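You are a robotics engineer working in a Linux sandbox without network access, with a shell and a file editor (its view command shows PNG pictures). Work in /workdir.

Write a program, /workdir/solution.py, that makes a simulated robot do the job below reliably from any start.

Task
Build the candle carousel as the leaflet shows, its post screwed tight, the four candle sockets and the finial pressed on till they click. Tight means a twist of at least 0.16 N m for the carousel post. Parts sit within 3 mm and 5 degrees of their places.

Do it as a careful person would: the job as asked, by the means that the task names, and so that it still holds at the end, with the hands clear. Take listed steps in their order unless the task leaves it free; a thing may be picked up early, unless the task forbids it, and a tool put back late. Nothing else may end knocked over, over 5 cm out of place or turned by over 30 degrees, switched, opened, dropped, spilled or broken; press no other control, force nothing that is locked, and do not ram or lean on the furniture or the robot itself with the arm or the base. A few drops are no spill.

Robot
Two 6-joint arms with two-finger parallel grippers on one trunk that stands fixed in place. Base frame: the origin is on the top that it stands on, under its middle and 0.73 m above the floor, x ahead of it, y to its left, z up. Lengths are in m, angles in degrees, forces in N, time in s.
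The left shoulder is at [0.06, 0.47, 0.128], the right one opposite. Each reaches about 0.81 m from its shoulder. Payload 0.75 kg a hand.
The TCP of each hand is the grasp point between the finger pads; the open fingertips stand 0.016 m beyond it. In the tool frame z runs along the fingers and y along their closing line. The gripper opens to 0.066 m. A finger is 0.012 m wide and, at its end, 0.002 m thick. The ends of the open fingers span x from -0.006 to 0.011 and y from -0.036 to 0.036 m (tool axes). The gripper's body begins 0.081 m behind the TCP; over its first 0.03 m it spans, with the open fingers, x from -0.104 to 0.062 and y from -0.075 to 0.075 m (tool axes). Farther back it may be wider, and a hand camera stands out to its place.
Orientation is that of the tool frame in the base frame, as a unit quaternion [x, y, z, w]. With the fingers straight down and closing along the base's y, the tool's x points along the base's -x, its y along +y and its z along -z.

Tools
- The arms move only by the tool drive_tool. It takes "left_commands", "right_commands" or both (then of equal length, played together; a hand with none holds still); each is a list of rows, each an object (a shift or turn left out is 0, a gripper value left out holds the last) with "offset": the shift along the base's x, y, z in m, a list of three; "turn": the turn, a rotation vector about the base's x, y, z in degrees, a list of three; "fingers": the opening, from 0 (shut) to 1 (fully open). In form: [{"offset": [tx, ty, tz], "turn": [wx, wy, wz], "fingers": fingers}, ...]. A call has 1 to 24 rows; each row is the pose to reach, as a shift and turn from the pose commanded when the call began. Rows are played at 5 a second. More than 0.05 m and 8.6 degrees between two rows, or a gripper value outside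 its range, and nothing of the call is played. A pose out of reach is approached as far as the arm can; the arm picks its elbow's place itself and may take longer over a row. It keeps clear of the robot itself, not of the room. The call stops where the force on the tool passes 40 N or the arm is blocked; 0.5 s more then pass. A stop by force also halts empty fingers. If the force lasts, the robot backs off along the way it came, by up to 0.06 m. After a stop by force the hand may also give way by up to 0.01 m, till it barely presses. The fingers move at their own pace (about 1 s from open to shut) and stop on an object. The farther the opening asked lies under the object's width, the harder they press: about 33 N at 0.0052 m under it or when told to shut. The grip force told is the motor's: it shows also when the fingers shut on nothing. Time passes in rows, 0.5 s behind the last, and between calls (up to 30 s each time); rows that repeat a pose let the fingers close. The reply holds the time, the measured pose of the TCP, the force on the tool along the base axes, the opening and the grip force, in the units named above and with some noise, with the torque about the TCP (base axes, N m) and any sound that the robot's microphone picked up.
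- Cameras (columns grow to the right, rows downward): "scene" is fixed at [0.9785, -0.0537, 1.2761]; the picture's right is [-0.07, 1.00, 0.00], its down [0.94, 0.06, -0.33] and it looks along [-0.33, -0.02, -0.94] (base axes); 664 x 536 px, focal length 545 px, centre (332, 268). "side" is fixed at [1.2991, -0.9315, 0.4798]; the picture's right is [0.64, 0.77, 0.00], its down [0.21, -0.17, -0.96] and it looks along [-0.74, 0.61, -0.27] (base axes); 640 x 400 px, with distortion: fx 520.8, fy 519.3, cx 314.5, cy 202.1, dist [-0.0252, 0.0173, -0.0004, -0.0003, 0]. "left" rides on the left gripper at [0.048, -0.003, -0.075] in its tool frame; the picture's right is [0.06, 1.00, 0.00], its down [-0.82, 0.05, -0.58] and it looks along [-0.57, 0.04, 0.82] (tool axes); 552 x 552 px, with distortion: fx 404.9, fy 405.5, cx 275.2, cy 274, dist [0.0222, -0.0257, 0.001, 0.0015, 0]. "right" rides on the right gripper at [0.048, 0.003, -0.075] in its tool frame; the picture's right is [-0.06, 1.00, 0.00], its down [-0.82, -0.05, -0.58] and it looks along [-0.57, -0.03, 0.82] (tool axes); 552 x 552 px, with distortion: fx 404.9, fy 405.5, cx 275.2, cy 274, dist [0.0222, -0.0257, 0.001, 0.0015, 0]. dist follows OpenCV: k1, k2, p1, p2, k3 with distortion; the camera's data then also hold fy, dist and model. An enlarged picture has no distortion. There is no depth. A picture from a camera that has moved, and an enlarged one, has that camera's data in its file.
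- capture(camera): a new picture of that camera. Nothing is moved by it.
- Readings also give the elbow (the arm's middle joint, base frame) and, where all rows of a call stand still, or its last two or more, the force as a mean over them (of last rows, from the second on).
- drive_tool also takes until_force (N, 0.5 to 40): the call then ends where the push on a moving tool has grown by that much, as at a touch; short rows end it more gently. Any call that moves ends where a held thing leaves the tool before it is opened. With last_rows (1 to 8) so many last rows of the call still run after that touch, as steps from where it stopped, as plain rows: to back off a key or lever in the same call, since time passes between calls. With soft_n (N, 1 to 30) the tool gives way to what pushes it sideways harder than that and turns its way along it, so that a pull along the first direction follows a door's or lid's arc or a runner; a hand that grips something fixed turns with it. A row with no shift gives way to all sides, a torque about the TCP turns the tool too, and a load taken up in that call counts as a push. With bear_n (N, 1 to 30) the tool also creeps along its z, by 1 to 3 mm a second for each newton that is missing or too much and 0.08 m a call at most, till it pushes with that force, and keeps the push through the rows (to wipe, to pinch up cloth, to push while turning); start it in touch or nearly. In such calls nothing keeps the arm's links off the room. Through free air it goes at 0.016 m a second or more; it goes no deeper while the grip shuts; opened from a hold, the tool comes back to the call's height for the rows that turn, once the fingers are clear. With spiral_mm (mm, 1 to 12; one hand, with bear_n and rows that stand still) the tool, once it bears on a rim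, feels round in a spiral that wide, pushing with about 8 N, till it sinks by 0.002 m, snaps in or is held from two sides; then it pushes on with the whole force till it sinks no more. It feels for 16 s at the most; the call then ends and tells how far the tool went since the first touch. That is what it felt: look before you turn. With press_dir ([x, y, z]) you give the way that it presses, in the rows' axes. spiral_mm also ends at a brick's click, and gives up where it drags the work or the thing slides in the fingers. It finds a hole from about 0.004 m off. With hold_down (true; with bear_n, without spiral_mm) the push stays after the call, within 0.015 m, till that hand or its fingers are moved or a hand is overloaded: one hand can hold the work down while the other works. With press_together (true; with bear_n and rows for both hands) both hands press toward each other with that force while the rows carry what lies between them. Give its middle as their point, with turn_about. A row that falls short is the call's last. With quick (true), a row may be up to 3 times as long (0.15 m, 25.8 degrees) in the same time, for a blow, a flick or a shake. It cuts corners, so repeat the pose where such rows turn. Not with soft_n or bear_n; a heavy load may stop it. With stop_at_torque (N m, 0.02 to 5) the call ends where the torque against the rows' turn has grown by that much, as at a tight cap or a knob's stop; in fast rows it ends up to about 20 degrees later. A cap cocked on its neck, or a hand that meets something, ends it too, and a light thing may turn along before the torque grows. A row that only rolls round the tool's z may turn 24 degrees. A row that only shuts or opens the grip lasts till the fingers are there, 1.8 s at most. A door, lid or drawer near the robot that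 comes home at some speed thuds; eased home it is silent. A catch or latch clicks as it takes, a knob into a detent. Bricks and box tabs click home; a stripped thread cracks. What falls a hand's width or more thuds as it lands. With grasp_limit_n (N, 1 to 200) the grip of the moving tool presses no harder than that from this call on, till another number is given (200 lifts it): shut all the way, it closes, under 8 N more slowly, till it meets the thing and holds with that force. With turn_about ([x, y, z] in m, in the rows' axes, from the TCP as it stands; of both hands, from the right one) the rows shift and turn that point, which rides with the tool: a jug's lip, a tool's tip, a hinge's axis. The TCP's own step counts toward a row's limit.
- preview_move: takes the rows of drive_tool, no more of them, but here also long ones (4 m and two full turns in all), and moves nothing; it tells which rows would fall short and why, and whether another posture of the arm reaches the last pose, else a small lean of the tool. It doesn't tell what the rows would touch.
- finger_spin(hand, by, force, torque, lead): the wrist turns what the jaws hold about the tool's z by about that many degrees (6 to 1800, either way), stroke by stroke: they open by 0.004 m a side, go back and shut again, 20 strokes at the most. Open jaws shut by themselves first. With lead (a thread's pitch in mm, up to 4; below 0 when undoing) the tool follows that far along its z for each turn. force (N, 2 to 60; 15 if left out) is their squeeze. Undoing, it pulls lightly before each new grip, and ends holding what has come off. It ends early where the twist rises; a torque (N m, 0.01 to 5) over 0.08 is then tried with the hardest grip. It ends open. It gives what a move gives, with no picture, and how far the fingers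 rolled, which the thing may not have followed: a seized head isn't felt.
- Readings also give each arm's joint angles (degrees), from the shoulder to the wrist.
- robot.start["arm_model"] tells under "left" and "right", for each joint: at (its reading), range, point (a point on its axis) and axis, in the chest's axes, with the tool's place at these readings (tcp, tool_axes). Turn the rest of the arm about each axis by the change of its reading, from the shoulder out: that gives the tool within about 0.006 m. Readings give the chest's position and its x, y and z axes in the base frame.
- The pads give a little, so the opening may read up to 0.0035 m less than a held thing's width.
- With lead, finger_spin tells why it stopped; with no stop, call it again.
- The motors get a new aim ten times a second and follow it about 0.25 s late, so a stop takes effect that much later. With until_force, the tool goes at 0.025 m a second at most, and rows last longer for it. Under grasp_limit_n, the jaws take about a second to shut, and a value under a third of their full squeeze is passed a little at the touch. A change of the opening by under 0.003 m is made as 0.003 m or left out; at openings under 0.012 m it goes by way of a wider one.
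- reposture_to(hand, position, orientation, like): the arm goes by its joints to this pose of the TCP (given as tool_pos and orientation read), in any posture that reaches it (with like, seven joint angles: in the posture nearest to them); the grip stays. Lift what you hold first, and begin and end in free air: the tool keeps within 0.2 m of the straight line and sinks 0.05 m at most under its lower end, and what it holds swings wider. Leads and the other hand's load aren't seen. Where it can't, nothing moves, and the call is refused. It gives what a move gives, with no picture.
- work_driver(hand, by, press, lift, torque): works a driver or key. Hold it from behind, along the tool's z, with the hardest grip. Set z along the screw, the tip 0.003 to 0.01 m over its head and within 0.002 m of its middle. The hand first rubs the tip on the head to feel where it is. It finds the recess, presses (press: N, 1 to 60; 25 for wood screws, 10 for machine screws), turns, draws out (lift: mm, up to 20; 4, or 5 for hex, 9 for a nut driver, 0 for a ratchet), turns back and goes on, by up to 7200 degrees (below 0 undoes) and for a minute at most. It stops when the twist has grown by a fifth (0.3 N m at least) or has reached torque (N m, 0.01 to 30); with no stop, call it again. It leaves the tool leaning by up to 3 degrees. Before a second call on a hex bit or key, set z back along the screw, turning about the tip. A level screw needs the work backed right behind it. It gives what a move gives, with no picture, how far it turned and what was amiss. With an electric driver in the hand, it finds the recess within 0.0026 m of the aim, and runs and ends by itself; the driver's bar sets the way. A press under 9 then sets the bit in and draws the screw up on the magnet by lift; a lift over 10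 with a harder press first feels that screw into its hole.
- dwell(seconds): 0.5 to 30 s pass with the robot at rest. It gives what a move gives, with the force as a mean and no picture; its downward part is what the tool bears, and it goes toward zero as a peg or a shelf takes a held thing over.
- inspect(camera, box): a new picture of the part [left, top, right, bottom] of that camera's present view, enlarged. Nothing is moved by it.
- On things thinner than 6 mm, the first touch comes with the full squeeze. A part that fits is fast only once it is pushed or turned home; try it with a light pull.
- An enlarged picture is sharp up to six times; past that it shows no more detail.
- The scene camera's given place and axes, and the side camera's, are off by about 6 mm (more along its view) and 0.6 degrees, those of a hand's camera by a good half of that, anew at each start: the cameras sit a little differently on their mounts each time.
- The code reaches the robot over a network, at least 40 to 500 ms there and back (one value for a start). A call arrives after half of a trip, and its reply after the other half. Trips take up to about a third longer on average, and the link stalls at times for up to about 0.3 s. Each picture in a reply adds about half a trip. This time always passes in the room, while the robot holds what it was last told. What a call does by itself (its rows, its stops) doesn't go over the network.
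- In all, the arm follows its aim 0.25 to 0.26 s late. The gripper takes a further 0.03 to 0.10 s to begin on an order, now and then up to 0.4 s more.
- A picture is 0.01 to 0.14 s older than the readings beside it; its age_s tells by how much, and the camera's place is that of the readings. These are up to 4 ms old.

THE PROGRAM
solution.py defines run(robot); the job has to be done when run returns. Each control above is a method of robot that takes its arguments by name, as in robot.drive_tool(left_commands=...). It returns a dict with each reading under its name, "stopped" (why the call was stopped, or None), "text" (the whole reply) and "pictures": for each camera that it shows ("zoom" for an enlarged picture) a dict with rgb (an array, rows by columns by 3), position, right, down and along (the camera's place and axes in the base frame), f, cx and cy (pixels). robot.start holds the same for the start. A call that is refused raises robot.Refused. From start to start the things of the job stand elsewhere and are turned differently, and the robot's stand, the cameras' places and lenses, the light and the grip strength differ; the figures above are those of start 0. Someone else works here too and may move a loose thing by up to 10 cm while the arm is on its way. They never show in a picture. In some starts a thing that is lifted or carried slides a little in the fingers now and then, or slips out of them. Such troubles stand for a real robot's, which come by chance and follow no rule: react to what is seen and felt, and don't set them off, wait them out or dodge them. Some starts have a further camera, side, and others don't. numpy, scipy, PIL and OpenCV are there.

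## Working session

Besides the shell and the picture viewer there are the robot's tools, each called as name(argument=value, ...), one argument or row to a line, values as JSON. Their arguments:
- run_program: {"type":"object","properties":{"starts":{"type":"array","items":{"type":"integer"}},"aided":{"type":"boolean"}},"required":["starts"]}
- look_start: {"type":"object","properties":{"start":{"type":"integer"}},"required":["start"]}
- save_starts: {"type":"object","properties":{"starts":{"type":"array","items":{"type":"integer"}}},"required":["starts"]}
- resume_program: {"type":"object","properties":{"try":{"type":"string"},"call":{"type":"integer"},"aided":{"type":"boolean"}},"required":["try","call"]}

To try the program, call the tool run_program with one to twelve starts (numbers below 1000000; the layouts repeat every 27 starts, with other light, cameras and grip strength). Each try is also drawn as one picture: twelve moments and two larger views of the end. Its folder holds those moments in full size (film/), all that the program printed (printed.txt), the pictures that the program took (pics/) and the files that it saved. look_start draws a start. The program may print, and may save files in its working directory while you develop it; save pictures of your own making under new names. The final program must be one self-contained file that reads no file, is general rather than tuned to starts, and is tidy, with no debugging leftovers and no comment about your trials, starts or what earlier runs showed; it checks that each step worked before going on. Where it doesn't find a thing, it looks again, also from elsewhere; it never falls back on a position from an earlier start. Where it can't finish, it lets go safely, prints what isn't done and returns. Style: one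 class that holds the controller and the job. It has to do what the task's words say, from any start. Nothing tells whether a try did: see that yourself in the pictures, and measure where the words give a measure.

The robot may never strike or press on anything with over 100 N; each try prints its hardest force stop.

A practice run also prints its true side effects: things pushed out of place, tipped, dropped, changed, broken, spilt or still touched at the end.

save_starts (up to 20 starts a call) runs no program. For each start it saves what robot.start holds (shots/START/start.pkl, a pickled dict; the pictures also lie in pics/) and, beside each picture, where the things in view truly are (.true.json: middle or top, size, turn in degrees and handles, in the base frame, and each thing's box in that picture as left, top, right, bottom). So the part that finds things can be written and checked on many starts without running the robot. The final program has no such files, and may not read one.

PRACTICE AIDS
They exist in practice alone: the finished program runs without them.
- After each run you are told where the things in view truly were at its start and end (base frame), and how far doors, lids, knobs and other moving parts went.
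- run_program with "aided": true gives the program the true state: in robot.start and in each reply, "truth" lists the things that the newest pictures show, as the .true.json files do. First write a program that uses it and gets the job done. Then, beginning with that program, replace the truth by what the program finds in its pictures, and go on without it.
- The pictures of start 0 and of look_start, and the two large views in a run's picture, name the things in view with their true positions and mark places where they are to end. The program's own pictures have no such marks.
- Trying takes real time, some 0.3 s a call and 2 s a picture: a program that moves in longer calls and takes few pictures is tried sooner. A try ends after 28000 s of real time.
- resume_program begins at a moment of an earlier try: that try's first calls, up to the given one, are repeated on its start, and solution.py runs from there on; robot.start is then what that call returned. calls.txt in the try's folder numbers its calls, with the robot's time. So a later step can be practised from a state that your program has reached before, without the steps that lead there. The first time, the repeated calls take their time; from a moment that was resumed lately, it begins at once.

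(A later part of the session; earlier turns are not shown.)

```bash
cd /workdir/dev; cat p8.py
```

```text
    # ------------------------------------------------------------------------ handling

    def pick(self, hold):
        """Takes up a part; gives the arm that holds it."""
        arm, part = self.take_turn(hold.side), hold.body
        width = part.shape.grip[1]
        planned = inverse(part.pose) @ hold.tool
        self.set_fingers(arm, width + GAPE)
        self.travel(arm, posture(arm.side, backed_off(hold.tool, STAND_OFF)))
        view = self.measure(arm, {part: doubt(6, 4, 4, 4)}, 0.012, scene=False)[0]
        if part.match < 0.55:
            self.loose.remove(part)
            self.loose += spot([view], [part.shape], self.ground, self.bodies())
            raise Setback(f"the {part.shape.name} is not where it was")
        self.move(arm, backed_off(part.pose @ planned, 0.022))
        self.measure(arm, {part: doubt(1, 1, 1, 3)}, scene=False)
        self.move(arm, part.pose @ planned, 0.8 * MM, 0.006)
        self.set_fingers(arm, 0.0)
        if not -6 * MM < arm.opening - width < 3 * MM:
            raise Setback(f"the fingers missed the {part.shape.name}")
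        arm.held, arm.grip = part, frame(about_z(bearing(planned[:3, 1]) - np.pi / 2)) @ hold.grip
        self.move(arm, shifted(arm.tool, UP * LIFT), 4 * MM, 0.006)
        self.check_grip(arm)
        return arm

    def check_grip(self, arm):
        """Finds how the held part sits in the fingers: it may have slid, or swung about their closing line."""
        view, guesses = self.hand_view(arm), []
        for swung in (0, -12, 12, -25, 25, -40, 40, -60, 60):
            tool = arm.tool @ frame(about_y(swung * DEG), PAD) @ frame(position=-PAD)
            guesses.append(Body(arm.held.shape, tool @ inverse(arm.grip)))
            guesses[-1].doubt = doubt(3, 3, 6, 6)
            fit([view], guesses[-1:], self.bodies(), 0.008)
            if guesses[-1].match > 0.75:
                break
        best = max(guesses, key=lambda guess: guess.match)
        if arm.opening < EMPTY or best.match < 0.4:
            raise Setback(f"the {arm.held.shape.name} slipped")
        arm.grip = inverse(best.pose) @ arm.tool
        self.update(arm)

    def hold_at(self, arm, goal):
        """The best way for an arm to have its part at a goal with the grip that it has, or None."""
        room = make_room([*self.bodies(), goal], self.ground)
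        return best_hold(arm.side, arm.grip, goal, goal.shape.grip[1] + GAPE, goal.depth + HOVER, room)

    def tool_for(self, arm, pose, near):
        """The tool's pose, turned like another one, that puts the held part on a pose whatever its spin."""
        part = near @ inverse(arm.grip)
        return frame(swing(part[:3, 2], pose[:3, 2]) @ part[:3, :3], pose[:3, 3]) @ arm.grip

    def bring(self, arm, goal):
        """Carries the held part to just above a goal; gives the tool's pose at the goal."""
        for _ in range(3):
            hold, grip = self.hold_at(arm, goal), arm.grip
            if hold is None:
                break
            above = posture(arm.side, shifted(hold.tool, UP * (goal.depth + HOVER)))
            self.travel(arm, lifted(arm.side, above, hold.tool[2, 3] + goal.depth + 0.025))
            self.check_grip(arm)
            if norm(difference(arm.grip, grip) / doubt(3, 3, 4, 90)) < 1.5:
                tool = self.tool_for(arm, goal.pose, hold.tool)
                self.move(arm, shifted(tool, UP * (goal.depth + 0.008)))
                return tool
        raise Setback(f"the {goal.shape.name} cannot be put there as it is held")

    def release(self, arm):
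        self.relax(arm)
        self.set_fingers(arm, arm.held.shape.grip[1] + GAPE)
        arm.held = None
        self.move(arm, backed_off(arm.tool, STAND_OFF), 5 * MM, 0.006)

    def set_down(self, arm, stop):
        self.lower(arm, shifted(self.bring(arm, stop), -UP * 2 * MM))
        part = arm.held
        self.release(arm)
        self.measure(arm, {part: HELD}, 0.006, scene=False)

    def put_aside(self, arm):
        """Lifts the held part clear of whatever it is on, and sets it down on a free place."""
        part, room = arm.held, make_room(self.bodies(), self.ground)
        rise = next((rise for rise in np.arange(0, 0.17, 0.01)
                     if slack(room, [Body(part.shape, shifted(part.pose, UP * rise))]) > 5 * MM), 0.0)
        self.move(arm, shifted(arm.tool, UP * rise), 4 * MM, 0.006)
        for lying in (False, True)[:len(part.shape.tilts)]:
            holds = list(filter(None, (self.hold_at(arm, stop) for stop in find_stops(part.shape, room, lying))))
            if holds:
                return self.set_down(arm, min(holds, key=lambda hold: hold.cost).body)
        raise Setback(f"the {part.shape.name} cannot be set down as it is held")

    def let_go(self, arm):
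        """Lowers the held part, just as it hangs, onto the nearest free place."""
        part = arm.held
        place = min(find_spots(make_room(self.bodies(), self.ground)), key=lambda spot: norm(spot - SHOULDERS[arm.side]))
        tool = shifted(arm.tool, place - np.r_[middle_of(part)[:2], apply(part.pose, part.shape.cloud)[:, 2].min()])
        above = backward(arm.side, shifted(tool, UP * 0.04))
        if above is not None:
            self.travel(arm, above)
        self.lower(arm, shifted(arm.tool, -UP * (arm.tool[2, 3] - tool[2, 3])), 5 * MM)
        self.release(arm)

    def clear_hands(self):
        """Lets go of everything and takes both arms out of the way."""
        for arm in self.arms.values():
            if arm.held and arm.opening < EMPTY:
                self.loose.remove(arm.held)
                arm.held = None
            if arm.held:
                arm.failures += 1
                self.put_aside(arm) if arm.failures < 3 else self.let_go(arm)
            elif arm.shut and arm.opening > EMPTY:
                self.relax(arm)
                self.set_fingers(arm, arm.opening + GAPE)
            arm.failures = 0
            if self.ground:
                self.withdraw(arm)
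        for arm in self.arms.values():
            self.park(arm)

    # ------------------------------------------------------------------------ the steps of the leaflet

    def choose(self, shape):
        """The hold to pick up a loose part of a shape with, and the seat or the stop to take it to."""
        seats = [seat for seat in self.seats if seat.shape is shape and not seat.filled]
        parts = [part for part in self.loose if part.shape is shape]
        room = make_room(self.bodies(), self.ground)
        for seat in seats:
            seat.holds = all_holds(seat, seat.depth + HOVER, make_room([*room.bodies, seat], self.ground))
        for part in parts:
            part.holds = all_holds(part, LIFT, room, skews=(0, -15, 15, -30, 30))
        plans = [(np.inf, None, None)] + [best_carry(part, seat) for part in parts for seat in seats]
        for lying in (False, True)[:len(shape.tilts)]:
            if min(plan[0] for plan in plans) > REGRASP * (1 + lying):
                plans += [plan_carry(part, seats, room, lying) for part in parts if part.holds]
        _, hold, goal = min(plans, key=lambda plan: plan[0])
        if hold is None:
            raise Setback(f"no {shape.name} can be reached and brought to its place")
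        return hold, goal

    def anchor(self, seat):
        """The body by whose outline a seat is found."""
        return seat.host if seat.host.shape is TURNTABLE else self.base

    def line_up(self, arm, seat, near):
        """Steers the held part to just over its seat by what the cameras show; gives the tool's pose at the seat."""
        anchor = self.anchor(seat)
        for look in range(5):
            self.measure(arm, {anchor: STEADY if anchor is self.base else doubt(0.5, 0.3, 0.3, 4), arm.held: HELD}, 0.0 if look else 0.004)
            if anchor.match < 0.45:
                raise Setback(f"the {anchor.shape.name} is not where it was")
            if arm.held.match < 0.5:
                self.check_grip(arm)
            tool = self.tool_for(arm, seat.pose, near)
            above = shifted(tool, UP * (seat.depth + 3 * MM))
            error = difference(above, arm.tool)
            self.move(arm, above, 0.6 * MM)
            if look and norm(error * [1, 1, 0.3, 0.02, 0.02, 0.02]) < 1.5 * MM:
                break
        return tool

    def insert(self, arm, seat):
        """Puts the held part on its seat, as far as it goes without force."""
        part, near, clicks = arm.held, self.bring(arm, seat), self.clicks
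        for _ in range(4):
            self.lower(arm, self.line_up(arm, seat, near))
            self.measure(arm, {self.anchor(seat): STEADY, part: HELD}, 0.003)
            sideways, height, _ = misplacement(seat, part.pose)
            if sideways < 2.5 * MM and height < min(0.83 * seat.depth, 8 * MM):
                break
            self.move(arm, shifted(arm.tool, UP * (seat.depth + 5 * MM - height)), pace=0.006)
        else:
            raise Setback(f"the {seat.shape.name} does not go onto its seat")
        self.release(arm)
        self.loose.remove(part)
        seat.pose, seat.filled = part.pose, True
        seat.fast, seat.presses = seat.shape in PRESSING and self.clicks > clicks, 0
        self.inspect_seat(arm, seat)
        seat.done = seat.shape not in (*PRESSING, POST)

    def inspect_seat(self, arm, seat):
        """Measures a part on its seat.  One that sits wrong counts as loose again, unless it is fast."""
        anchor, expected, fastens = self.anchor(seat), seat.offset, seat.shape in (*PRESSING, POST)
        self.measure(arm, {anchor: STEADY, seat: doubt(1.5, 2, 3, 10)}, 0.004)
        sideways, height, tilt = misplacement(seat, seat.pose)
        if min(anchor.match, seat.match) < 0.45:
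            seat.offset = expected
            if fastens:
                raise Setback(f"the {seat.shape.name} is not seen on its seat")
        elif seat.fast or sideways < 2.5 * MM and (height < 0.9 * seat.depth if fastens else height < 2.5 * MM and tilt < 4.5 * DEG):
            return
        self.loose.append(Body(seat.shape, seat.pose))
        self.vacate(seat)
        raise Setback(f"the {seat.shape.name} does not sit right")

    def vacate(self, seat):
        seat.offset, seat.filled, seat.fast, seat.done = seat.home, False, False, False
        for guest in self.seats:
            if guest.host is seat:
                self.vacate(guest)

    def press(self, seat):
        """Presses a part home till it clicks and stands straight, with a fingertip on its shoulder at either side."""
        height, width, point = PRESSING[seat.shape]
        home = Body(seat.shape, seat.home, seat.host)
        room = make_room([body for body in self.bodies() if body is not seat], self.ground)
        holds = [best_hold(side, grasp(height, lean, point), home, width + GAPE, 0.035, room)
                 for side in SHOULDERS for lean in range(10, 55, 5)]
        hold = min(filter(None, holds), key=lambda hold: hold.cost, default=None)
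        if hold is None:
            raise Setback(f"the {seat.shape.name} cannot be reached to press it")
        arm, planned, clicks = self.take_turn(hold.side), inverse(home.pose) @ hold.tool, self.clicks
        self.set_fingers(arm, width + GAPE)
        self.travel(arm, posture(arm.side, shifted(hold.tool, UP * 0.035)))
        self.inspect_seat(arm, seat)
        self.move(arm, shifted(home.pose @ planned, UP * 0.02), 1 * MM)
        self.measure(arm, {self.base: STEADY, seat: HELD}, scene=False)
        tool = home.pose @ planned
        self.move(arm, shifted(tool, UP * 0.01), 0.7 * MM)
        self.set_fingers(arm, width)
        self.lower(arm, tool)
        if not seat.fast and self.clicks == clicks:
            self.bear_down(arm, tool, range(3, 31, 2))
        seat.fast, seat.presses = seat.fast or self.clicks > clicks, seat.presses + 1
        self.bear_down(arm, tool, (10, 10, 4))
        self.set_fingers(arm, width + GAPE)
        self.move(arm, shifted(tool, UP * 0.03), 4 * MM, 0.006)
        self.inspect_seat(arm, seat)
        _, height, tilt = misplacement(seat, seat.pose)
        seat.fast = height < (2 * MM if seat.fast else 0.5 * MM)
        if not seat.fast:
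            raise Setback(f"the {seat.shape.name} has not clicked home")
        if tilt < 3 * DEG or seat.presses > 2:
            seat.offset, seat.done = seat.home, True

    def take_post(self, post, grips, opening, enough, favour):
        """Puts one open hand round the post and the other one firmly on the base; gives the first one's sweep."""
        hub = frame(position=post.pose[:3, 3])
        sweeps = find_sweeps(hub, grips, opening, make_room(self.bodies(), self.ground), enough)
        for sweep in sorted(sweeps, key=lambda sweep: -sweep.merit - favour.get(sweep.side, 0.0)):
            if brace := best_brace(sweep, self.base, self.bodies(), self.ground):
                break
        else:
            raise Setback("the post cannot be reached to turn it")
        arm, helper = self.take_turn(sweep.side), self.arms[brace.side]
        tool = frame(about_z(sweep.start)) @ sweep.grip
        self.set_fingers(arm, opening)
        self.travel(arm, posture(arm.side, backed_off(hub @ tool, 0.03)))
        self.inspect_seat(arm, post)
        self.move(arm, backed_off(shifted(tool, post.pose[:3, 3]), 0.008))
        self.set_fingers(helper, 0.0)
        self.travel(helper, posture(helper.side, shifted(brace.tool, UP * 0.02)))
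        self.move(helper, brace.tool)
        self.lower(helper, shifted(brace.tool, -UP * 0.009))
        self.bear_down(helper, helper.tool, (5, 10, 15))
        return sweep

    def orbit(self, arm, hub, grip, start, end, push):
        """Swings the hand round the axis of a hub; gives the torque about that axis that the wrist ends with."""
        angles = np.linspace(start, end, int(abs(end - start) / (4 * DEG)) + 2)
        self.follow(arm, [posture(arm.side, hub @ frame(about_z(angle)) @ grip) for angle in angles], 0.01, push)
        return arm.torques[5] / arm.tool[2, 2]

    def stroke(self, post, sweep, stages):
        """Turns the post by one swing of the hand; gives the twist at each stage, less the wrist's friction."""
        arm = self.arms[sweep.side]
        self.measure(arm, {self.base: STEADY, post: doubt(0.5, 1, 0.5, 0.01)}, scene=False)
        hub, marks = frame(position=post.pose[:3, 3]), np.linspace(sweep.start, sweep.end, stages + 1)
        self.move(arm, hub @ frame(about_z(sweep.start)) @ sweep.grip, 0.8 * MM)
        self.set_fingers(arm, 0.0)
        if not 0 < sweep.opening - arm.opening < 15 * MM:
            raise Setback("the fingers missed the post")
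        forth = [self.orbit(arm, hub, sweep.grip, *span, 2.0 / stages ** 2) for span in zip(marks, marks[1:])]
        self.relax(arm)
        self.set_fingers(arm, sweep.opening)
        back = [self.orbit(arm, hub, sweep.grip, *span, 0.0) for span in zip(marks[::-1], marks[-2::-1])]
        return list(np.add(forth, np.mean(back)))

    def screw(self, post):
        """Runs the post down its thread by the shaft, till the fingers slip on it."""
        sweep = self.take_post(post, [grasp(45 * MM, lean) for lean in (30, 35, 40, 45)], 18 * MM, 135 * DEG, {})
        turns_left = 1.5
        for _ in range(40):
            self.stroke(post, sweep, 1)
            down = misplacement(post, post.pose)[1] < PITCH
            turns_left = turns_left - (sweep.start - sweep.end) / (2 * np.pi) if down else 1.5
            if turns_left < 0:
                post.offset, post.fast = post.home, True
                return
        raise Setback("the post does not go down its thread")

    def tighten(self, post):
        """Twists the post by its wide foot, with the stronger hand, till the wrist feels that it is tight."""
        for arm in self.arms.values():
            self.set_fingers(arm, 0.0)
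        favour = {side: arm.squeeze / 4 for side, arm in self.arms.items()}
        sweep = self.take_post(post, [grasp(8.5 * MM, lean) for lean in (-42, -44)], 34 * MM, 45 * DEG, favour)
        twists = []
        for _ in range(12):
            twists += self.stroke(post, sweep, 3)
            if len(twists) >= 12 and np.mean(twists[-9:]) >= TIGHT:
                break
        self.twist = np.mean(twists[-9:])
        post.offset, post.done = post.home, True
```

```bash
cd /workdir/dev; cat p9.py h0.py; cat e21.py e22.py
```

```text
    # ------------------------------------------------------------------------ keeping track

    def track_base(self, whole):
        """Finds the base again, and the turn of what spins on it; gives an enlarged view of them."""
        base, others = self.base, self.bodies()
        before = frame(about_z(bearing(base.pose[:3, 0])), base.pose[:3, 3] * [1, 1, 0])
        for search in (0.01, 0.15):
            base.pose, base.doubt = before, doubt(50, 0.01, 0.01, 0.5)
            fit([whole], [base], others, search, reaches=(4, 3))
            view = self.scene_view(apply(base.pose, np.vstack([BASE.cloud * 1.12, WHEEL.cloud + UP * 0.13])))
            fit([view], [base], others, 0.005)
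            find_turn(view, base, others, 2 * np.pi if search > 0.01 else BASE.period)
            base.doubt = doubt(2, 0.01, 0.01, 3)
            fit([view], [base], others)
            if base.match > 0.5:
                break
        else:
            base.pose = before
            raise Setback("the base is not in sight")
        for seat in reversed(self.seats):
            if seat.filled and seat.shape.period:
                find_turn(view, seat, others, seat.shape.period)
        return view

    def searches(self, whole, shapes):
        """Ever more thorough sets of views in which to look for some shapes."""
        masks, views = colours(whole), []
        for colour in (colour for colour in COLOURS if any(shape.colour == colour for shape in shapes)):
            for patch in strays(whole, masks[colour] & ~cover(whole, self.bodies(), colour), 20 * MM ** 2, self.ground):
                corners = back_project(whole, cv2.convexHull(patch)[:, 0], 0.0)
                points = np.vstack([corners + offset for offset in ring(0.015, 0.0, 6)])
                if not any(in_picture(view, points).all() for view in views):
                    views.append(self.scene_view(points))
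        yield views
        places = cell_places(*(110 * np.array(np.nonzero(self.ground.on_table[::110, ::110]))), 0.0)
        yield [self.scene_view(place + ring(0.15, 0.0)) for place in places if place[0] > 0.1]
        for side, aside in itertools.product(SHOULDERS if self.calibrated else [], (0.0, 0.7)):
            arm = self.take_turn(side)
            for joints in lookouts(side, self.base.pose[:3, 3] + SHOULDERS[side] * [0, aside, 0], self.slack_for(arm, 0.06), 3):
                self.travel(arm, joints)
                yield [self.hand_view(arm)]

    def shortage(self, shape, unseen=()):
        """How many more loose parts of a shape there should be than are known."""
        empty = sum(seat.shape is shape and (not seat.filled or seat in unseen) for seat in self.seats)
        return empty - sum(part.shape is shape for part in self.loose)

    def survey(self):
        """Checks all that is known against new pictures, and looks for whatever is missing."""
        whole = self.scene_view()
        if self.base is None:
            self.ground = map_ground(whole, [])
            self.leaflet = find_leaflet(whole, self.ground)
            found = (spot(views, [BASE], self.ground, self.bodies()) for views in self.searches(whole, [BASE]))
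            self.base = next(itertools.chain.from_iterable(found), None)
            if self.base is None:
                raise Setback("the base is not in sight")
            self.seats = make_seats(self.base)
        close = self.track_base(whole)
        seated = [seat for seat in self.seats if seat.filled]
        self.ground = map_ground(whole, [body for body in (self.base, *seated) if body.shape.deck])
        self.leaflet = find_leaflet(whole, self.ground) or self.leaflet
        self.unseen = absent(close, seated, self.bodies())
        for part in absent(whole, self.loose, self.bodies()):
            self.loose.remove(part)
        missing = [shape for shape in ORDER if self.shortage(shape, self.unseen) > 0]
        for views in self.searches(whole, missing) if missing else []:
            found = spot(views, missing, self.ground, self.bodies())
            for part in sorted(found, key=lambda part: -part.match - part.share):
                if self.shortage(part.shape, self.unseen) > 0:
                    self.loose.append(part)
            missing = [shape for shape in missing if self.shortage(shape, self.unseen) > 0]
            if not missing:
                break
        for seat in self.unseen:
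            if self.shortage(seat.shape) < 0:
                self.vacate(seat)
        if not seated:
            self.rack = find_rack([part for part in self.loose if part.shape is CANDLE])

    # ------------------------------------------------------------------------ the job

    def advance(self, seat):
        """Takes the work on a seat one stage further."""
        if not seat.filled:
            hold, seat = self.choose(seat.shape)
            arm = self.pick(hold)
            if seat.host is None:
                return self.set_down(arm, seat)
            self.insert(arm, seat)
        if seat.shape in PRESSING:
            self.press(seat)
        elif seat.shape is POST:
            self.tighten(seat) if seat.fast else self.screw(seat)

    def build(self):
        """Works through the leaflet till all is done or patience runs out, and leaves the hands clear."""
        most, attempts = 0, 0
        while attempts < PATIENCE + 3:
            attempts += 1
            try:
                self.clear_hands()
                if attempts > PATIENCE:
                    break
                self.survey()
                waiting = [seat for seat in self.seats if not seat.done]
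                if not self.calibrated:
                    self.calibrate()
                elif waiting:
                    self.advance(min(waiting, key=lambda seat: (ORDER.index(seat.shape), not seat.filled)))
                else:
                    self.clear_hands()
                    break
            except (Setback, self.robot.Refused) as setback:
                print("Setback:", setback)
            if (done := sum(seat.done for seat in self.seats)) > most:
                most, attempts = done, 0
        self.report()

    def report(self):
        """Prints what is not done."""
        faults = [f"a {seat.shape.name} is not {'fastened' if seat.filled else 'in place'}" for seat in self.seats if not seat.done]
        faults += [f"a {seat.shape.name} is no longer seen in its place" for seat in self.unseen if seat.done]
        if not self.seats:
            faults.append("the base was not found")
        elif self.twist < TIGHT:
            faults.append(f"the post was twisted with only {self.twist:.2f} N m")
        print("Not done: " + "; ".join(faults) if faults else "The carousel is built.")


# ---- development hooks
import pickle, time, os, argparse, traceback
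np.set_printoptions(linewidth=200, suppress=True, precision=2)
E6 = np.repeat([MM, DEG], 3)
def truth_bodies(truth):
    out=[]
    for t in truth:
        n=t['name']; S=[s for k,s in (('base',BASE),('socket',SOCKET),('post',POST),('turntable',TURNTABLE),('figure',FIGURE),('wheel',WHEEL),('finial',FINIAL),('carousel candle',CANDLE)) if k in n]
        if not S: continue
        S=S[0]; tilt=t.get('tilt',0)*DEG
        R=about_z((t['yaw']-90)*DEG)@about_y(tilt) if tilt>.2 else about_z(t['yaw']*DEG)
        out.append(Body(S,frame(R,np.array(t['centre'])-R[:,2]*(.0295 if S is CANDLE else S.height/2))))
    return out
SHAPES={s.name:s for s in [BASE,*ORDER]}
LIMBS=[*FINGERS,PALM,*LINKS]
class Spy:
    def __init__(s,r): s.r=r; s.start=r.start; s.Refused=r.Refused; s.n=0; s.last=r.start; s.pics=[]
    def __getattr__(s,k):
        def call(**kw):
            s.n+=1; r=getattr(s.r,k)(**kw)
            if r.get('pictures'): s.pics.append(r); s.pic=r
            else: s.last=r
            return r
        return call
class Pk(pickle.Pickler):
    def persistent_id(s,o):
        if isinstance(o,Record):
            for k,v in SHAPES.items():
                if o is v: return k
            for k,v in enumerate(LIMBS):
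                if o is v: return k
    def reducer_override(s,o):
        if type(o) is Record: return (SimpleNamespace,(),dict(vars(o)))
        if type(o) is Body: return (argparse.Namespace,(),dict(vars(o)))
        return NotImplemented
class Un(pickle.Unpickler):
    def persistent_load(s,k): return SHAPES[k] if isinstance(k,str) else LIMBS[k]
    def find_class(s,m,n): return Record if n=='SimpleNamespace' else (lambda: Body.__new__(Body)) if n=='Namespace' else super().find_class(m,n)
def dump(o,f):
    with open(f,'wb') as h: Pk(h).dump(o)
def load(f):
    with open(f,'rb') as h: return Un(h).load()
def slim(v): return Record(**{**vars(v),'image':v.image.round().astype(np.uint8),'edge_maps':None})
class Dev(Carousel):
    """logs, checkpoints and comparison with the truth"""
    def __init__(s,robot,state=None,stop=None):
        s.k=0; s.t0=time.time()
        if state:
            vars(s).update(load(state)); s.robot=Spy(robot); s.robot.start=s.start0; s.robot.n=s.n0
            if 'fixtures' in vars(s): s.leaflet,s.rack,s.unseen,s.loose,s.twist=s.fixtures[:1],[],[],[],.2; s.leaflet[0].shape.deck=False; [vars(b.shape).update(deck=False) for a in s.arms.values() for b in a.limbs]; s.ground.tops=s.ground.height; del s.fixtures
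            for q,w in zip(s.seats,make_seats(s.base)):
                if q.offset is q.home or not q.filled: q.offset=w.home
                q.home,q.depth=w.home,w.depth; q.fast=getattr(q,'fast',q.done and q.shape in(SOCKET,POST))
        else: super().__init__(Spy(robot))
        s.stop=stop; s.t0=time.time()
    def log(s,*a):
        with open('log.txt','a') as f: print('[%d %ds]'%(s.robot.n,time.time()-s.t0),*a,file=f)
    def save(s,name):
        d={k:v for k,v in vars(s).items() if k not in('robot','samples','follow','stop')}; d['start0']=s.robot.start; d['n0']=s.robot.n
        d['start0']={**s.robot.start,'pictures':{'scene':s.robot.start['pictures']['scene']}}
        if s.ground: d['ground']=Record(**{**vars(s.ground),'height':s.ground.height.astype(np.float32),'tops':s.ground.tops.astype(np.float32)})
        dump(d,name+'.pkl')
    def truths(s,n):
        return [t for r in s.robot.pics[n:] for t in r.get('truth',[])]
    def versus(s,b,truth):
        T=[t for t in truth_bodies(truth) if t.shape is b.shape]
        if not T: return ''
        t=min(T,key=lambda t:norm(middle_of(t)-middle_of(b))); d=(middle_of(b)-middle_of(t))/MM
        y=''
        if b.shape.period: y=' y%.0f'%(((bearing(b.pose[:3,0])-bearing(t.pose[:3,0]))/b.shape.period+.5)%1*b.shape.period/DEG-b.shape.period/DEG/2)
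        return ' vs(%.1f %.1f %.1f t%.0f/%.0f%s)'%(*d,angle_between(b.pose[:3,2],UP)/DEG,angle_between(t.pose[:3,2],UP)/DEG,y)
    def measure(s,arm,doubts,search=0.0,scene=True):
        bodies=list(doubts); before=[b.pose for b in bodies]; t0=arm.tool; n=len(s.robot.pics)
        views=super().measure(arm,doubts,search,scene); s.k+=1; truth=s.truths(n); s.robot.pics=[]
        dump(dict(views=[slim(v) for v in views],bodies=[Body(b.shape,b.pose) for b in bodies],before=before,t0=t0,others=[Body(b.shape,b.pose) for b in s.bodies() if b not in bodies and b.shape in SHAPES.values()],truth=truth),'m%03d.pkl'%s.k)
        f=lambda d:'%.1fmm %.1fd'%(norm(d[:3])/MM,norm(d[3:])/DEG)
        s.log('  m%d'%s.k,'tool',f(difference(arm.tool,t0)),*['| %s %s m%.2f%s'%(b.shape.name[:4],f(difference(b.pose,p)),b.match,s.versus(b,truth)) for b,p in zip(bodies,before)])
        return views
    def check_grip(s,arm):
        g=arm.grip; n=len(s.robot.pics); super().check_grip(arm); d=difference(inverse(arm.grip),inverse(g))
        s.log('  grip',(d/E6).round(1),'w%.1f G%.0f'%(arm.opening/MM,arm.squeeze),s.versus(arm.held,s.truths(n)))
    def survey(s):
        if s.stop and s.stop(s): raise KeyboardInterrupt
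        s.save('c%d'%s.robot.n); s.log('SURVEY c%d'%s.robot.n,'done',sum(q.done for q in s.seats))
        old=list(s.loose); n=len(s.robot.pics); b0=s.base and s.base.pose
        try: super().survey()
        except Setback as e: s.log('SETBACK in survey',e); raise
        T=s.robot.pics[n].get('truth',[]); d=difference(s.base.pose,b0) if b0 is not None else np.zeros(6)
        s.log('  base %.1fmm %.1fd m%.2f'%(norm(d[:3])/MM,norm(d[3:])/DEG,s.base.match),s.versus(s.base,T),'pics',len(s.robot.pics)-n,'lost',[b.shape.name[:4] for b in old if b not in s.loose],'unseen',[b.shape.name[:4] for b in s.unseen],'short',[k.name[:4] for k in ORDER if s.shortage(k)>0],*['+%s m%.2f%s'%(b.shape.name[:4],b.match,s.versus(b,T)) for b in s.loose if b not in old and s.calibrated])
        s.robot.pics=[]
    def choose(s,shape):
        h,g=super().choose(shape); s.log('CHOOSE',shape.name,h.side,'lean%.0f'%(angle_between(h.grip[:3,2],-UP)/DEG*np.sign(h.grip[0,2])),'c%.1f'%h.cost,(h.body.pose[:3,3]/MM).round(),'' if standing(h.body) else 'LYING','->','seat' if g.host else 'stop',(g.pose[:3,3]/MM).round(),'' if standing(g) else 'LYING'); return h,g
    def lower(s,arm,tool,*a):
        n=s.robot.n; super().lower(arm,tool,*a); s.log('  lowered',s.robot.n-n,'calls',(difference(arm.tool,tool)/E6).round(1))
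    def bear_down(s,arm,tool,p):
        n=s.robot.n; super().bear_down(arm,tool,p); s.log('  bore','lean%.0f'%(angle_between(tool[:3,2],-UP)/DEG),'w%.1f'%(arm.opening/MM),list(p)[s.robot.n-n-1],'N',(difference(arm.tool,tool)/E6).round(1),'clicks',s.clicks,s.robot.last[arm.side+'_wrist_force'])
    def inspect_seat(s,arm,seat):
        super().inspect_seat(arm,seat); s.log('  sits',(np.array(misplacement(seat,seat.pose))/[MM,MM,DEG]).round(1))
    def take_post(s,*a):
        w=super().take_post(*a); s.log('SWEEP',w.side,'%.0f..%.0f'%(w.start/DEG,w.end/DEG),[round(a.squeeze) for a in s.arms.values()]); return w
    def stroke(s,post,w,n):
        r=super().stroke(post,w,n); s.log('  stroke',np.array(r),'h%.1f'%(misplacement(post,post.pose)[1]/MM),[t['yaw'] for t in s.robot.pic.get('truth',[]) if t['name'][9:] in('base','post')]); return r
    def note(s,r):
        if r.get('stopped') or r.get('heard'): s.log('  !!',r.get('stopped'),r.get('heard'))
        return super().note(r)
    def advance(s,q):
        try: return super().advance(q)
        except (Setback,s.robot.Refused) as e: s.log('SETBACK',e); raise
    def clear_hands(s):
        try: return super().clear_hands()
        except (Setback,s.robot.Refused) as e: s.log('SETBACK in clear',e); raise
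    def go(s):
        s.t0=time.time()
        try: s.build()
        except KeyboardInterrupt: s.save('c%d'%s.robot.n)
        except Exception: s.log(traceback.format_exc()); print(traceback.format_exc()[-900:])
        try: s.final()
        except Exception: print(traceback.format_exc()[-300:])
        print('calls',s.robot.n,'done',sum(q.done for q in s.seats),'%ds'%(time.time()-s.t0))
    def final(s):
        s.scene_view(); T=s.robot.pic.get('truth')
        if not T: return
        B=truth_bodies(T); t=[b for b in B if b.shape is BASE][0]; tl={round(x['centre'][0]*1e3+x['centre'][2]*1e6):x.get('tilt',0) for x in T}
        def near(a,b,p): return b+((a-b+p/2)%p-p/2)
        s.base.pose=frame(about_z(near(bearing(t.pose[:3,0]),bearing(s.base.pose[:3,0]),BASE.period)),t.pose[:3,3]); out=[]
        for q in s.seats:
            if not q.filled: continue
            y=bearing(q.pose[:3,0]); q.offset=q.home; C=[b for b in B if b.shape is q.shape]
            if not C: out.append(q.shape.name[:2]+'?'); continue
            b=min(C,key=lambda b:norm(middle_of(b)-middle_of(q))); k=min(T,key=lambda x:norm(np.array(x['centre'])-middle_of(b)))
            if q.shape is TURNTABLE: q.pose=frame(about_z(near(bearing(b.pose[:3,0]),y,q.shape.period)),q.pose[:3,3])
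            out.append('%s%.0f/%.0f'%(q.shape.name[:2],norm(middle_of(b)-middle_of(q))/MM,k.get('tilt',0)))
        s.log('FINAL',*out,'twist %.2f'%s.twist); print('FINAL',*out,'twist %.2f'%s.twist)
def run(robot):
    c=Dev(robot,'/workdir/runs/029_start2/c1133.pkl')
    c.go()
def run(robot):
    Dev(robot).go()
```

```bash
cd /workdir/dev; ls runs/ | tail -22 | tr '\n' ' '; echo; grep -h -i "slip\|left the tool" runs/*/log.txt runs/*/printed.txt | cut -c1-150 | sort | uniq -c | head -20; echo; for r in runs/031_*; do echo $r $(grep -h "bore" $r/log.txt | awk '{print $4,$5,$6}' | grep -v " 4$" | grep -v " 15$"| tr '\n' ';'); tail -1 $r/log.txt | cut -c1-200; done
```

```text
023_start0 024_start0 025_start0 026_start0 027_start12 027_start13 027_start2 027_start5 027_start7 027_start9 028_start0 028_start2 028_start8 029_start2 030_start2 031_start0 031_start1 031_start13 031_start3 031_start8 031_start9 032_start8 
      3 Setback: the right arm was stopped: stopped in row 1 (right hand): the held thing left the tool; the commanded pose is now the measured one
      1 Setback: the right arm was stopped: stopped in row 2 (right hand): the held thing left the tool; the commanded pose is now the measured one
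      2 Setback: the right arm was stopped: stopped in row 3 (right hand): the held thing left the tool; the commanded pose is now the measured one
      2 Setback: the right arm was stopped: stopped in row 4 (right hand): the held thing left the tool; the commanded pose is now the measured one
      1 [1207 182s]   !! stopped in row 1 (right hand): the held thing left the tool; the commanded pose is now the measured one None
      1 [1207 182s] SETBACK the right arm was stopped: stopped in row 1 (right hand): the held thing left the tool; the commanded pose is now the measured one
      1 [1208 185s]   !! stopped in row 1 (right hand): the held thing left the tool; the commanded pose is now the measured one None
      1 [1208 185s] SETBACK in clear the right arm was stopped: stopped in row 1 (right hand): the held thing left the tool; the commanded pose is now the mea
      1 [1234 245s]   !! stopped in row 4 (right hand): the held thing left the tool; the commanded pose is now the measured one None
      1 [1234 245s] SETBACK the right arm was stopped: stopped in row 4 (right hand): the held thing left the tool; the commanded pose is now the measured one
      1 [1235 248s]   !! stopped in row 3 (right hand): the held thing left the tool; the commanded pose is now the measured one None
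      1 [1235 248s] SETBACK in clear the right arm was stopped: stopped in row 3 (right hand): the held thing left the tool; the commanded pose is now the mea
      1 [1266 309s]   !! stopped in row 4 (right hand): the held thing left the tool; the commanded pose is now the measured one None
      1 [1266 309s] SETBACK the right arm was stopped: stopped in row 4 (right hand): the held thing left the tool; the commanded pose is now the measured one
      1 [1267 312s]   !! stopped in row 1 (right hand): the held thing left the tool; the commanded pose is now the measured one None
      1 [1267 312s] SETBACK in clear the right arm was stopped: stopped in row 1 (right hand): the held thing left the tool; the commanded pose is now the mea
      1 [1294 362s]   !! stopped in row 2 (right hand): the held thing left the tool; the commanded pose is now the measured one None
      1 [1294 362s] SETBACK the right arm was stopped: stopped in row 2 (right hand): the held thing left the tool; the commanded pose is now the measured one
      1 [1295 365s]   !! stopped in row 3 (right hand): the held thing left the tool; the commanded pose is now the measured one None
      1 [1295 365s] SETBACK in clear the right arm was stopped: stopped in row 3 (right hand): the held thing left the tool; the commanded pose is now the mea

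runs/031_start0 lean10 w20.9 13;lean30 w21.2 19;lean10 w21.2 13;lean25 w11.5 9;
[1472 4119s] FINAL so0/0 ca1/0 so0/0 ca0/0 so1/0 ca1/0 so1/1 ca1/1 po0/0 tu1/0 fi0/0 fi1/0 fi1/0 wh1/0 fi0/0 twist 0.22
runs/031_start1 lean10 w21.5 11;lean30 w21.5 11;lean10 w21.0 7;lean20 w21.5 11;
[1499 3951s] FINAL so0/0 so0/1 ca1/1 so1/0 ca0/0 so5/22 po0/0 tu1/0 fi1/0 fi1/0 fi1/0 twist 0.25
runs/031_start13
[40 100s] FINAL twist 0.00
runs/031_start3 lean35 w21.3 13;lean10 w21.1 23;lean20 w21.3 11;lean30 w11.2 11;
[1449 4031s] FINAL so1/1 ca0/1 so0/0 ca0/0 so0/0 ca0/0 so1/0 ca1/0 po0/0 tu2/0 fi1/0 fi1/0 fi2/0 wh1/0 fi0/0 twist 0.08
runs/031_start8 lean15 w21.0 7;lean35 w21.1 23;lean10 w21.1 17;lean30 w12.2 13;
[1596 4141s] FINAL so0/0 ca0/0 so0/0 ca0/0 so0/0 ca0/0 so0/0 ca0/0 po0/0 tu1/0 fi0/0 fi1/0 fi0/0 wh0/0 fi0/0 twist 0.18
runs/031_start9 lean30 w21.3 13;lean15 w21.3 11;lean10 w21.3 13;
[1669 4845s] FINAL so0/0 ca0/0 so0/0 ca0/0 so0/0 ca1/0 so0/1 ca1/1 po0/0 tu1/0 fi1/0 fi1/0 wh1/0 twist 0.17
```

```bash
cd /workdir/dev; cat t_job.py; cat sm.sh lg.sh; grep -h "grip" runs/031_*/log.txt | awk '{print}' | python3 -c "
import sys,re
for l in sys.stdin:
    m=re.search(r'\[([^\]]*)\]\s+w',l[l.find('grip'):])
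    if m:
        v=[float(x) for x in m.group(1).split()]
        if max(map(abs,v[:3]))>3 or max(map(abs,v[3:]))>4: print(l.strip()[:130])
"
```

```text
import sys,pickle,time
from lib import *
class R:
    Refused=ValueError
def setup(s):
    r=R(); r.start=pickle.load(open(f'shots/{s}/start.pkl','rb')); c=Carousel(r)
    import json
    B=truth_bodies(json.load(open(f'shots/{s}/pics/000_scene.true.json'))['things'])
    p=r.start['pictures']['scene']; v=make_view(p,camera_pose(p)); v.doubt=doubt(6,10,.6,.6)
    big=[b for b in B if b.shape in(BASE,TURNTABLE,WHEEL)]
    for b in big: b.doubt=FIXED
    fit([v],big,B,search=.03,reaches=(8,6,4,3,2)); v.doubt=FIXED
    c.ground=map_ground(v); c.fixtures=find_leaflet(v,c.ground)+find_rack([b for b in B if b.shape is CANDLE])
    c.base=[b for b in B if b.shape is BASE][0]; c.seats=make_seats(c.base); c.loose=[b for b in B if b is not c.base]
    return c
if __name__=='__main__':
  for s in map(int,sys.argv[1:]):
    c=setup(s); print('start',s,c.base.pose[:2,3]*1e3); out=[]
    for n in range(30):
        seat=min((q for q in c.seats if not q.filled),key=lambda q:ORDER.index(q.shape),default=None)
        if seat is None: break
        t=time.time()
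        try: h,g=c.choose(seat.shape)
        except Setback as e: out.append(str(e)); break
        out.append('%s %s%.0f%s%s %.0fs'%(seat.shape.name[:3],h.side[0],angle_between(h.grip[:3,2],-UP)/DEG*np.sign(h.grip[0,2]),'' if standing(h.body) else 'L','' if g.host else '>stop'+('' if standing(g) else 'L'),time.time()-t))
        if g.host: g.filled=True; c.loose.remove(h.body)
        else: h.body.pose=g.pose
        if g.host and g.shape is POST:
            for grips,o,e in (([grasp(45*MM,l) for l in(30,35,40,45)],18*MM,135*DEG),([grasp(8.5*MM,l) for l in(-42,-44)],34*MM,45*DEG)):
                t=time.time(); W=find_sweeps(frame(position=g.pose[:3,3]),grips,o,make_room(c.bodies(),c.ground),e)
                for side in SHOULDERS:
                    w=max((w for w in W if w.side==side),key=lambda w:w.merit,default=None)
                    b=w and best_brace(w,c.base,c.bodies(),c.ground)
                    out.append('[%s %s brace %s %.0fs]'%(side[0],w and '%.0f..%.0f'%(w.start/DEG,w.end/DEG),b and '%.1f'%b.cost,time.time()-t)); t=time.time()
    print(' | '.join(out))
#!/bin/bash
# sm.sh RUN [pattern]: the notable lines of the logs of a run
for d in /workdir/runs/$1_start*; do echo "== $(basename $d) $(tail -1 $d/log.txt | cut -c1-14)"; grep -E "${2:-SETBACK|FINAL|Traceback|Error}" $d/log.txt | sed 's/; the commanded pose is now the measured one//' | cut -c1-${W:-150}; done
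lg () 
{ 
    awk -F'[][ ]' -v a=$2 -v b=$3 '$2>=a && $2<=b' runs/$1/log.txt | sed 's/; the commanded.*//' | cut -c1-${W:-175}
}
lg "$@"
[1203 3336s]   grip [-3.5 -0.4  2.2  0.7 -6.7 -0.4] w12.4 G33  vs(-1.1 0.4 0.1 t7/0)
[1205 3342s]   grip [ 2.2  0.3 -1.1 -0.5  5.4  0.4] w12.4 G33  vs(1.4 0.3 0.7 t6/0)
[1133 2660s]   grip [ 6.5 -0.4 -0.5  0.3 16.4 -0.2] w12.5 G28  vs(-2.1 -3.1 -3.0 t15/0)
[1242 3059s]   grip [-4.5  0.7  2.2 -0.9 -6.9  0.7] w12.5 G28  vs(-4.8 0.4 -1.5 t5/0)
[1221 3438s]   grip [-4.   0.5  1.9 -0.5 -4.   0.3] w12.5 G30  vs(4.2 0.3 -1.2 t4/0)
[1291 3383s]   grip [-4.4  0.4  2.1 -0.4 -4.5  0.2] w12.6 G23  vs(6.0 -7.7 -0.2 t5/0)
[1020 3238s]   grip [ 1.6  0.2  0.8 -0.4  4.7  0.5] w16.2 G30  vs(0.0 -0.0 -0.9 t4/0)
[1300 4083s]   grip [ 4.1 -0.8 -2.6  0.8  3.2 -0.2] w12.7 G30  vs(0.5 -1.4 0.4 t3/0)
[1553 4610s]   grip [ 1.7  0.  -2.5 -0.2  5.7  0.2] w16.2 G30  vs(0.9 -0.6 -1.0 t6/0)
[1655 4815s]   grip [ 3.2  0.3 -4.5 -0.6  6.8  1.8] w16.5 G30  vs(0.8 -1.0 -1.0 t5/0)
```

```bash
cd /workdir/dev; ./lg.sh 031_start1 500 575 | cut -c1-150; for s in 0 3 8 9; do grep -h -A14 "CHOOSE post.*seat" runs/031_start$s/log.txt | grep -E "lowered|sits" | head -3; done; grep -h -A14 "CHOOSE post.*seat" runs/027_*/log.txt | grep -E "lowered|sits"
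```

```text
[502 946s]   m46 tool 0.0mm 0.0d | post 0.6mm 0.1d m0.88 vs(-7.0 -2.6 -0.1 t0/0)
[504 948s]   m47 tool 0.3mm 0.0d | post 0.3mm 0.4d m0.88 vs(-7.4 -2.8 -0.4 t0/0)
[510 957s]   grip [-0.8 -0.   0.7 -0.1 -0.3  0. ] w7.0 G28  vs(-7.4 -2.3 -1.2 t1/0)
[512 962s]   grip [-0.2  0.1  0.5 -0.1 -0.6  0. ] w7.0 G28  vs(-7.1 -2.5 -2.3 t1/0)
[515 966s]   m48 tool 1.2mm 0.4d | base 0.1mm 0.1d m0.81 vs(-6.8 -2.6 0.0 t0/0 y-0) | post 1.0mm 1.3d m0.74 vs(-5.6 -2.3 -1.4 t1/0)
[523 976s]   m49 tool 0.3mm 0.2d | base 0.0mm 0.0d m0.82 vs(-6.8 -2.6 0.0 t0/0 y-0) | post 0.7mm 1.8d m0.72 vs(-6.3 -3.1 -1.3 t1/0)
[532 990s]   lowered 3 calls [0.  0.7 8.7 0.3 0.  0.1]
[534 992s]   m50 tool 0.3mm 0.1d | base 0.0mm 0.0d m0.83 vs(-6.8 -2.6 0.1 t0/0 y-0) | post 2.1mm 2.1d m0.86 vs(-7.1 -3.5 -1.9 t2/0)
[539 999s]   m51 tool 0.3mm 0.1d | base 0.0mm 0.0d m0.83 vs(-6.8 -2.6 0.1 t0/0 y-0) | post 0.3mm 0.1d m0.87 vs(-6.6 -3.7 -1.1 t2/0)
[547 1011s]   m52 tool 0.6mm 0.0d | base 0.0mm 0.0d m0.83 vs(-6.8 -2.6 0.1 t0/0 y-0) | post 0.7mm 0.1d m0.77 vs(-7.1 -4.4 -2.0 t0/0)
[552 1017s]   m53 tool 0.2mm 0.1d | base 0.0mm 0.0d m0.83 vs(-6.8 -2.6 0.1 t0/0 y-0) | post 0.3mm 0.1d m0.79 vs(-6.3 -4.3 -1.7 t0/0)
[555 1022s]   lowered 3 calls [ 0.3  1.1  7.9  0.3 -0.4  0.1]
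[557 1024s]   m54 tool 0.3mm 0.1d | base 0.0mm 0.0d m0.83 vs(-6.8 -2.6 0.1 t0/0 y-0) | post 1.6mm 2.6d m0.79 vs(-6.3 -3.0 -2.4 t2/0)
[562 1034s]   m55 tool 0.6mm 0.1d | base 0.1mm 0.0d m0.85 vs(-6.8 -2.6 0.1 t0/0 y-0) | post 1.4mm 1.4d m0.13 vs(86.5 27.3 78.5 t3/98)
[562 1034s] SETBACK the post is not seen on its seat
[564 1039s] SURVEY c564 done 4
[569 1048s]   base 0.1mm 0.2d m0.77  vs(-6.8 -2.6 0.0 t0/0 y-0) pics 5 lost [] unseen ['post'] short [] +post m0.79 vs(-6.8 -2.7 4.1 t94/98)
[569 1052s] CHOOSE post right lean-60 c0.5 [427.  62.  29.] LYING -> seat [474.  28.  16.] 
[573 1062s]   m56 tool 0.1mm 0.0d | post 2.0mm 2.5d m0.78 vs(-6.5 -0.9 -0.5 t96/98)
[575 1064s]   m57 tool 0.2mm 0.0d | post 0.2mm 0.1d m0.73 vs(-6.5 -1.0 -0.3 t96/98)
[484 1016s]   lowered 5 calls [ 0.1  0.5  5.6  0.  -0.   0. ]
[491 1029s]   sits [0.4 5.6 0.2]
[498 1046s]   sits [0.1 4.1 0.1]
[490 1021s]   lowered 5 calls [-0.2 -0.3  3.8  0.2 -0.  -0.1]
[497 1033s]   sits [0.1 3.9 0.1]
[504 1049s]   sits [0.1 4.2 0.1]
[482 945s]   lowered 4 calls [-0.7  0.   4.5  0.2 -0.1 -0.1]
[489 956s]   sits [0.1 4.1 0.1]
[496 974s]   sits [0.1 4.1 0. ]
[541 1258s]   lowered 9 calls [ 1.6 -1.3  0.9  0.3  0.1 -0.1]
[581 1346s]   lowered 7 calls [-0.2  0.2  4.  -0.4 -0.2 -0. ]
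[588 1360s]   sits [0.1 4.  0.1]grep: runs/027_*/log.txt: No such file or directory
```

```bash
cd /workdir/dev; cat vm.py; N=450 C=2 python vm.py 031_start1 53:0:1:5:30 53:1:1:5:30 54:0:1:5:30 54:1:1:5:30; grep -h -A14 "CHOOSE finial.*seat" runs/03[01]_*/log.txt | grep -E "lowered" | head
```

```text
import sys
from lib import *
from dbg import draw,sheet,label
# vm.py RUN k[:view[:body[:z_mm[:half_mm]]]] .. : crops of the measurements with contours (RUN may also come as RUN/k)
run=sys.argv[1]; ims=[]; N=int(os.environ.get('N',400))
for a in sys.argv[2:]:
    r=run
    if '/' in a: r,a=a.split('/')
    f=a.split(':'); k,vi,bi,Z,half=[float(x) for x in f]+[0,0,-1,15,35][len(f):]
    m=load(f'runs/{r}/m%03d.pkl'%k); v=m['views'][int(vi)]
    v.image=v.image.astype(np.float32); b=m['bodies'][int(bi)]; P=apply(b.pose,UP*Z*MM); u=project(v,P); z=N/(2*half*MM*pixels_per_metre(v,P))
    A=np.array([[z,0,N/2-z*u[0]],[0,z,N/2-z*u[1]]]); im=cv2.warpAffine(np.clip(255*(v.image/255)**.7,0,255).astype(np.uint8),A,(N,N),flags=cv2.INTER_CUBIC)
    if not os.environ.get('RAW'):
      for b in m['bodies']:
        for p in contour(v,[b],m['bodies']+m['others']).pixels: cv2.circle(im,tuple(np.round((p*z+A[:,2])*16).astype(int)),10,(0,255,255),-1,cv2.LINE_AA,4)
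    ims.append(label(im,a))
sheet(ims,int(os.environ.get('C',3)))
[1173 84s]   lowered 6 calls [-0.1 -0.2  2.  -0.1 -0.1  0.1]
[1196 131s]   lowered 5 calls [-0.1 -0.5  2.   0.1 -0.1  0.1]
[1431 4001s]   lowered 7 calls [ 0.  -0.1  1.4 -0.1 -0.1 -0.2]
[1454 4063s]   lowered 8 calls [-0.7 -0.1  2.  -0.1 -0.  -0.1]
[1355 3831s]   lowered 7 calls [ 0.2 -0.   0.8 -0.1  0.  -0. ]
[1552 4033s]   lowered 5 calls [ 0.3 -0.6  2.5 -0.1 -0.2  0.1]
[1578 4082s]   lowered 5 calls [ 0.5 -0.1  3.6 -0.  -0.2 -0. ]
```

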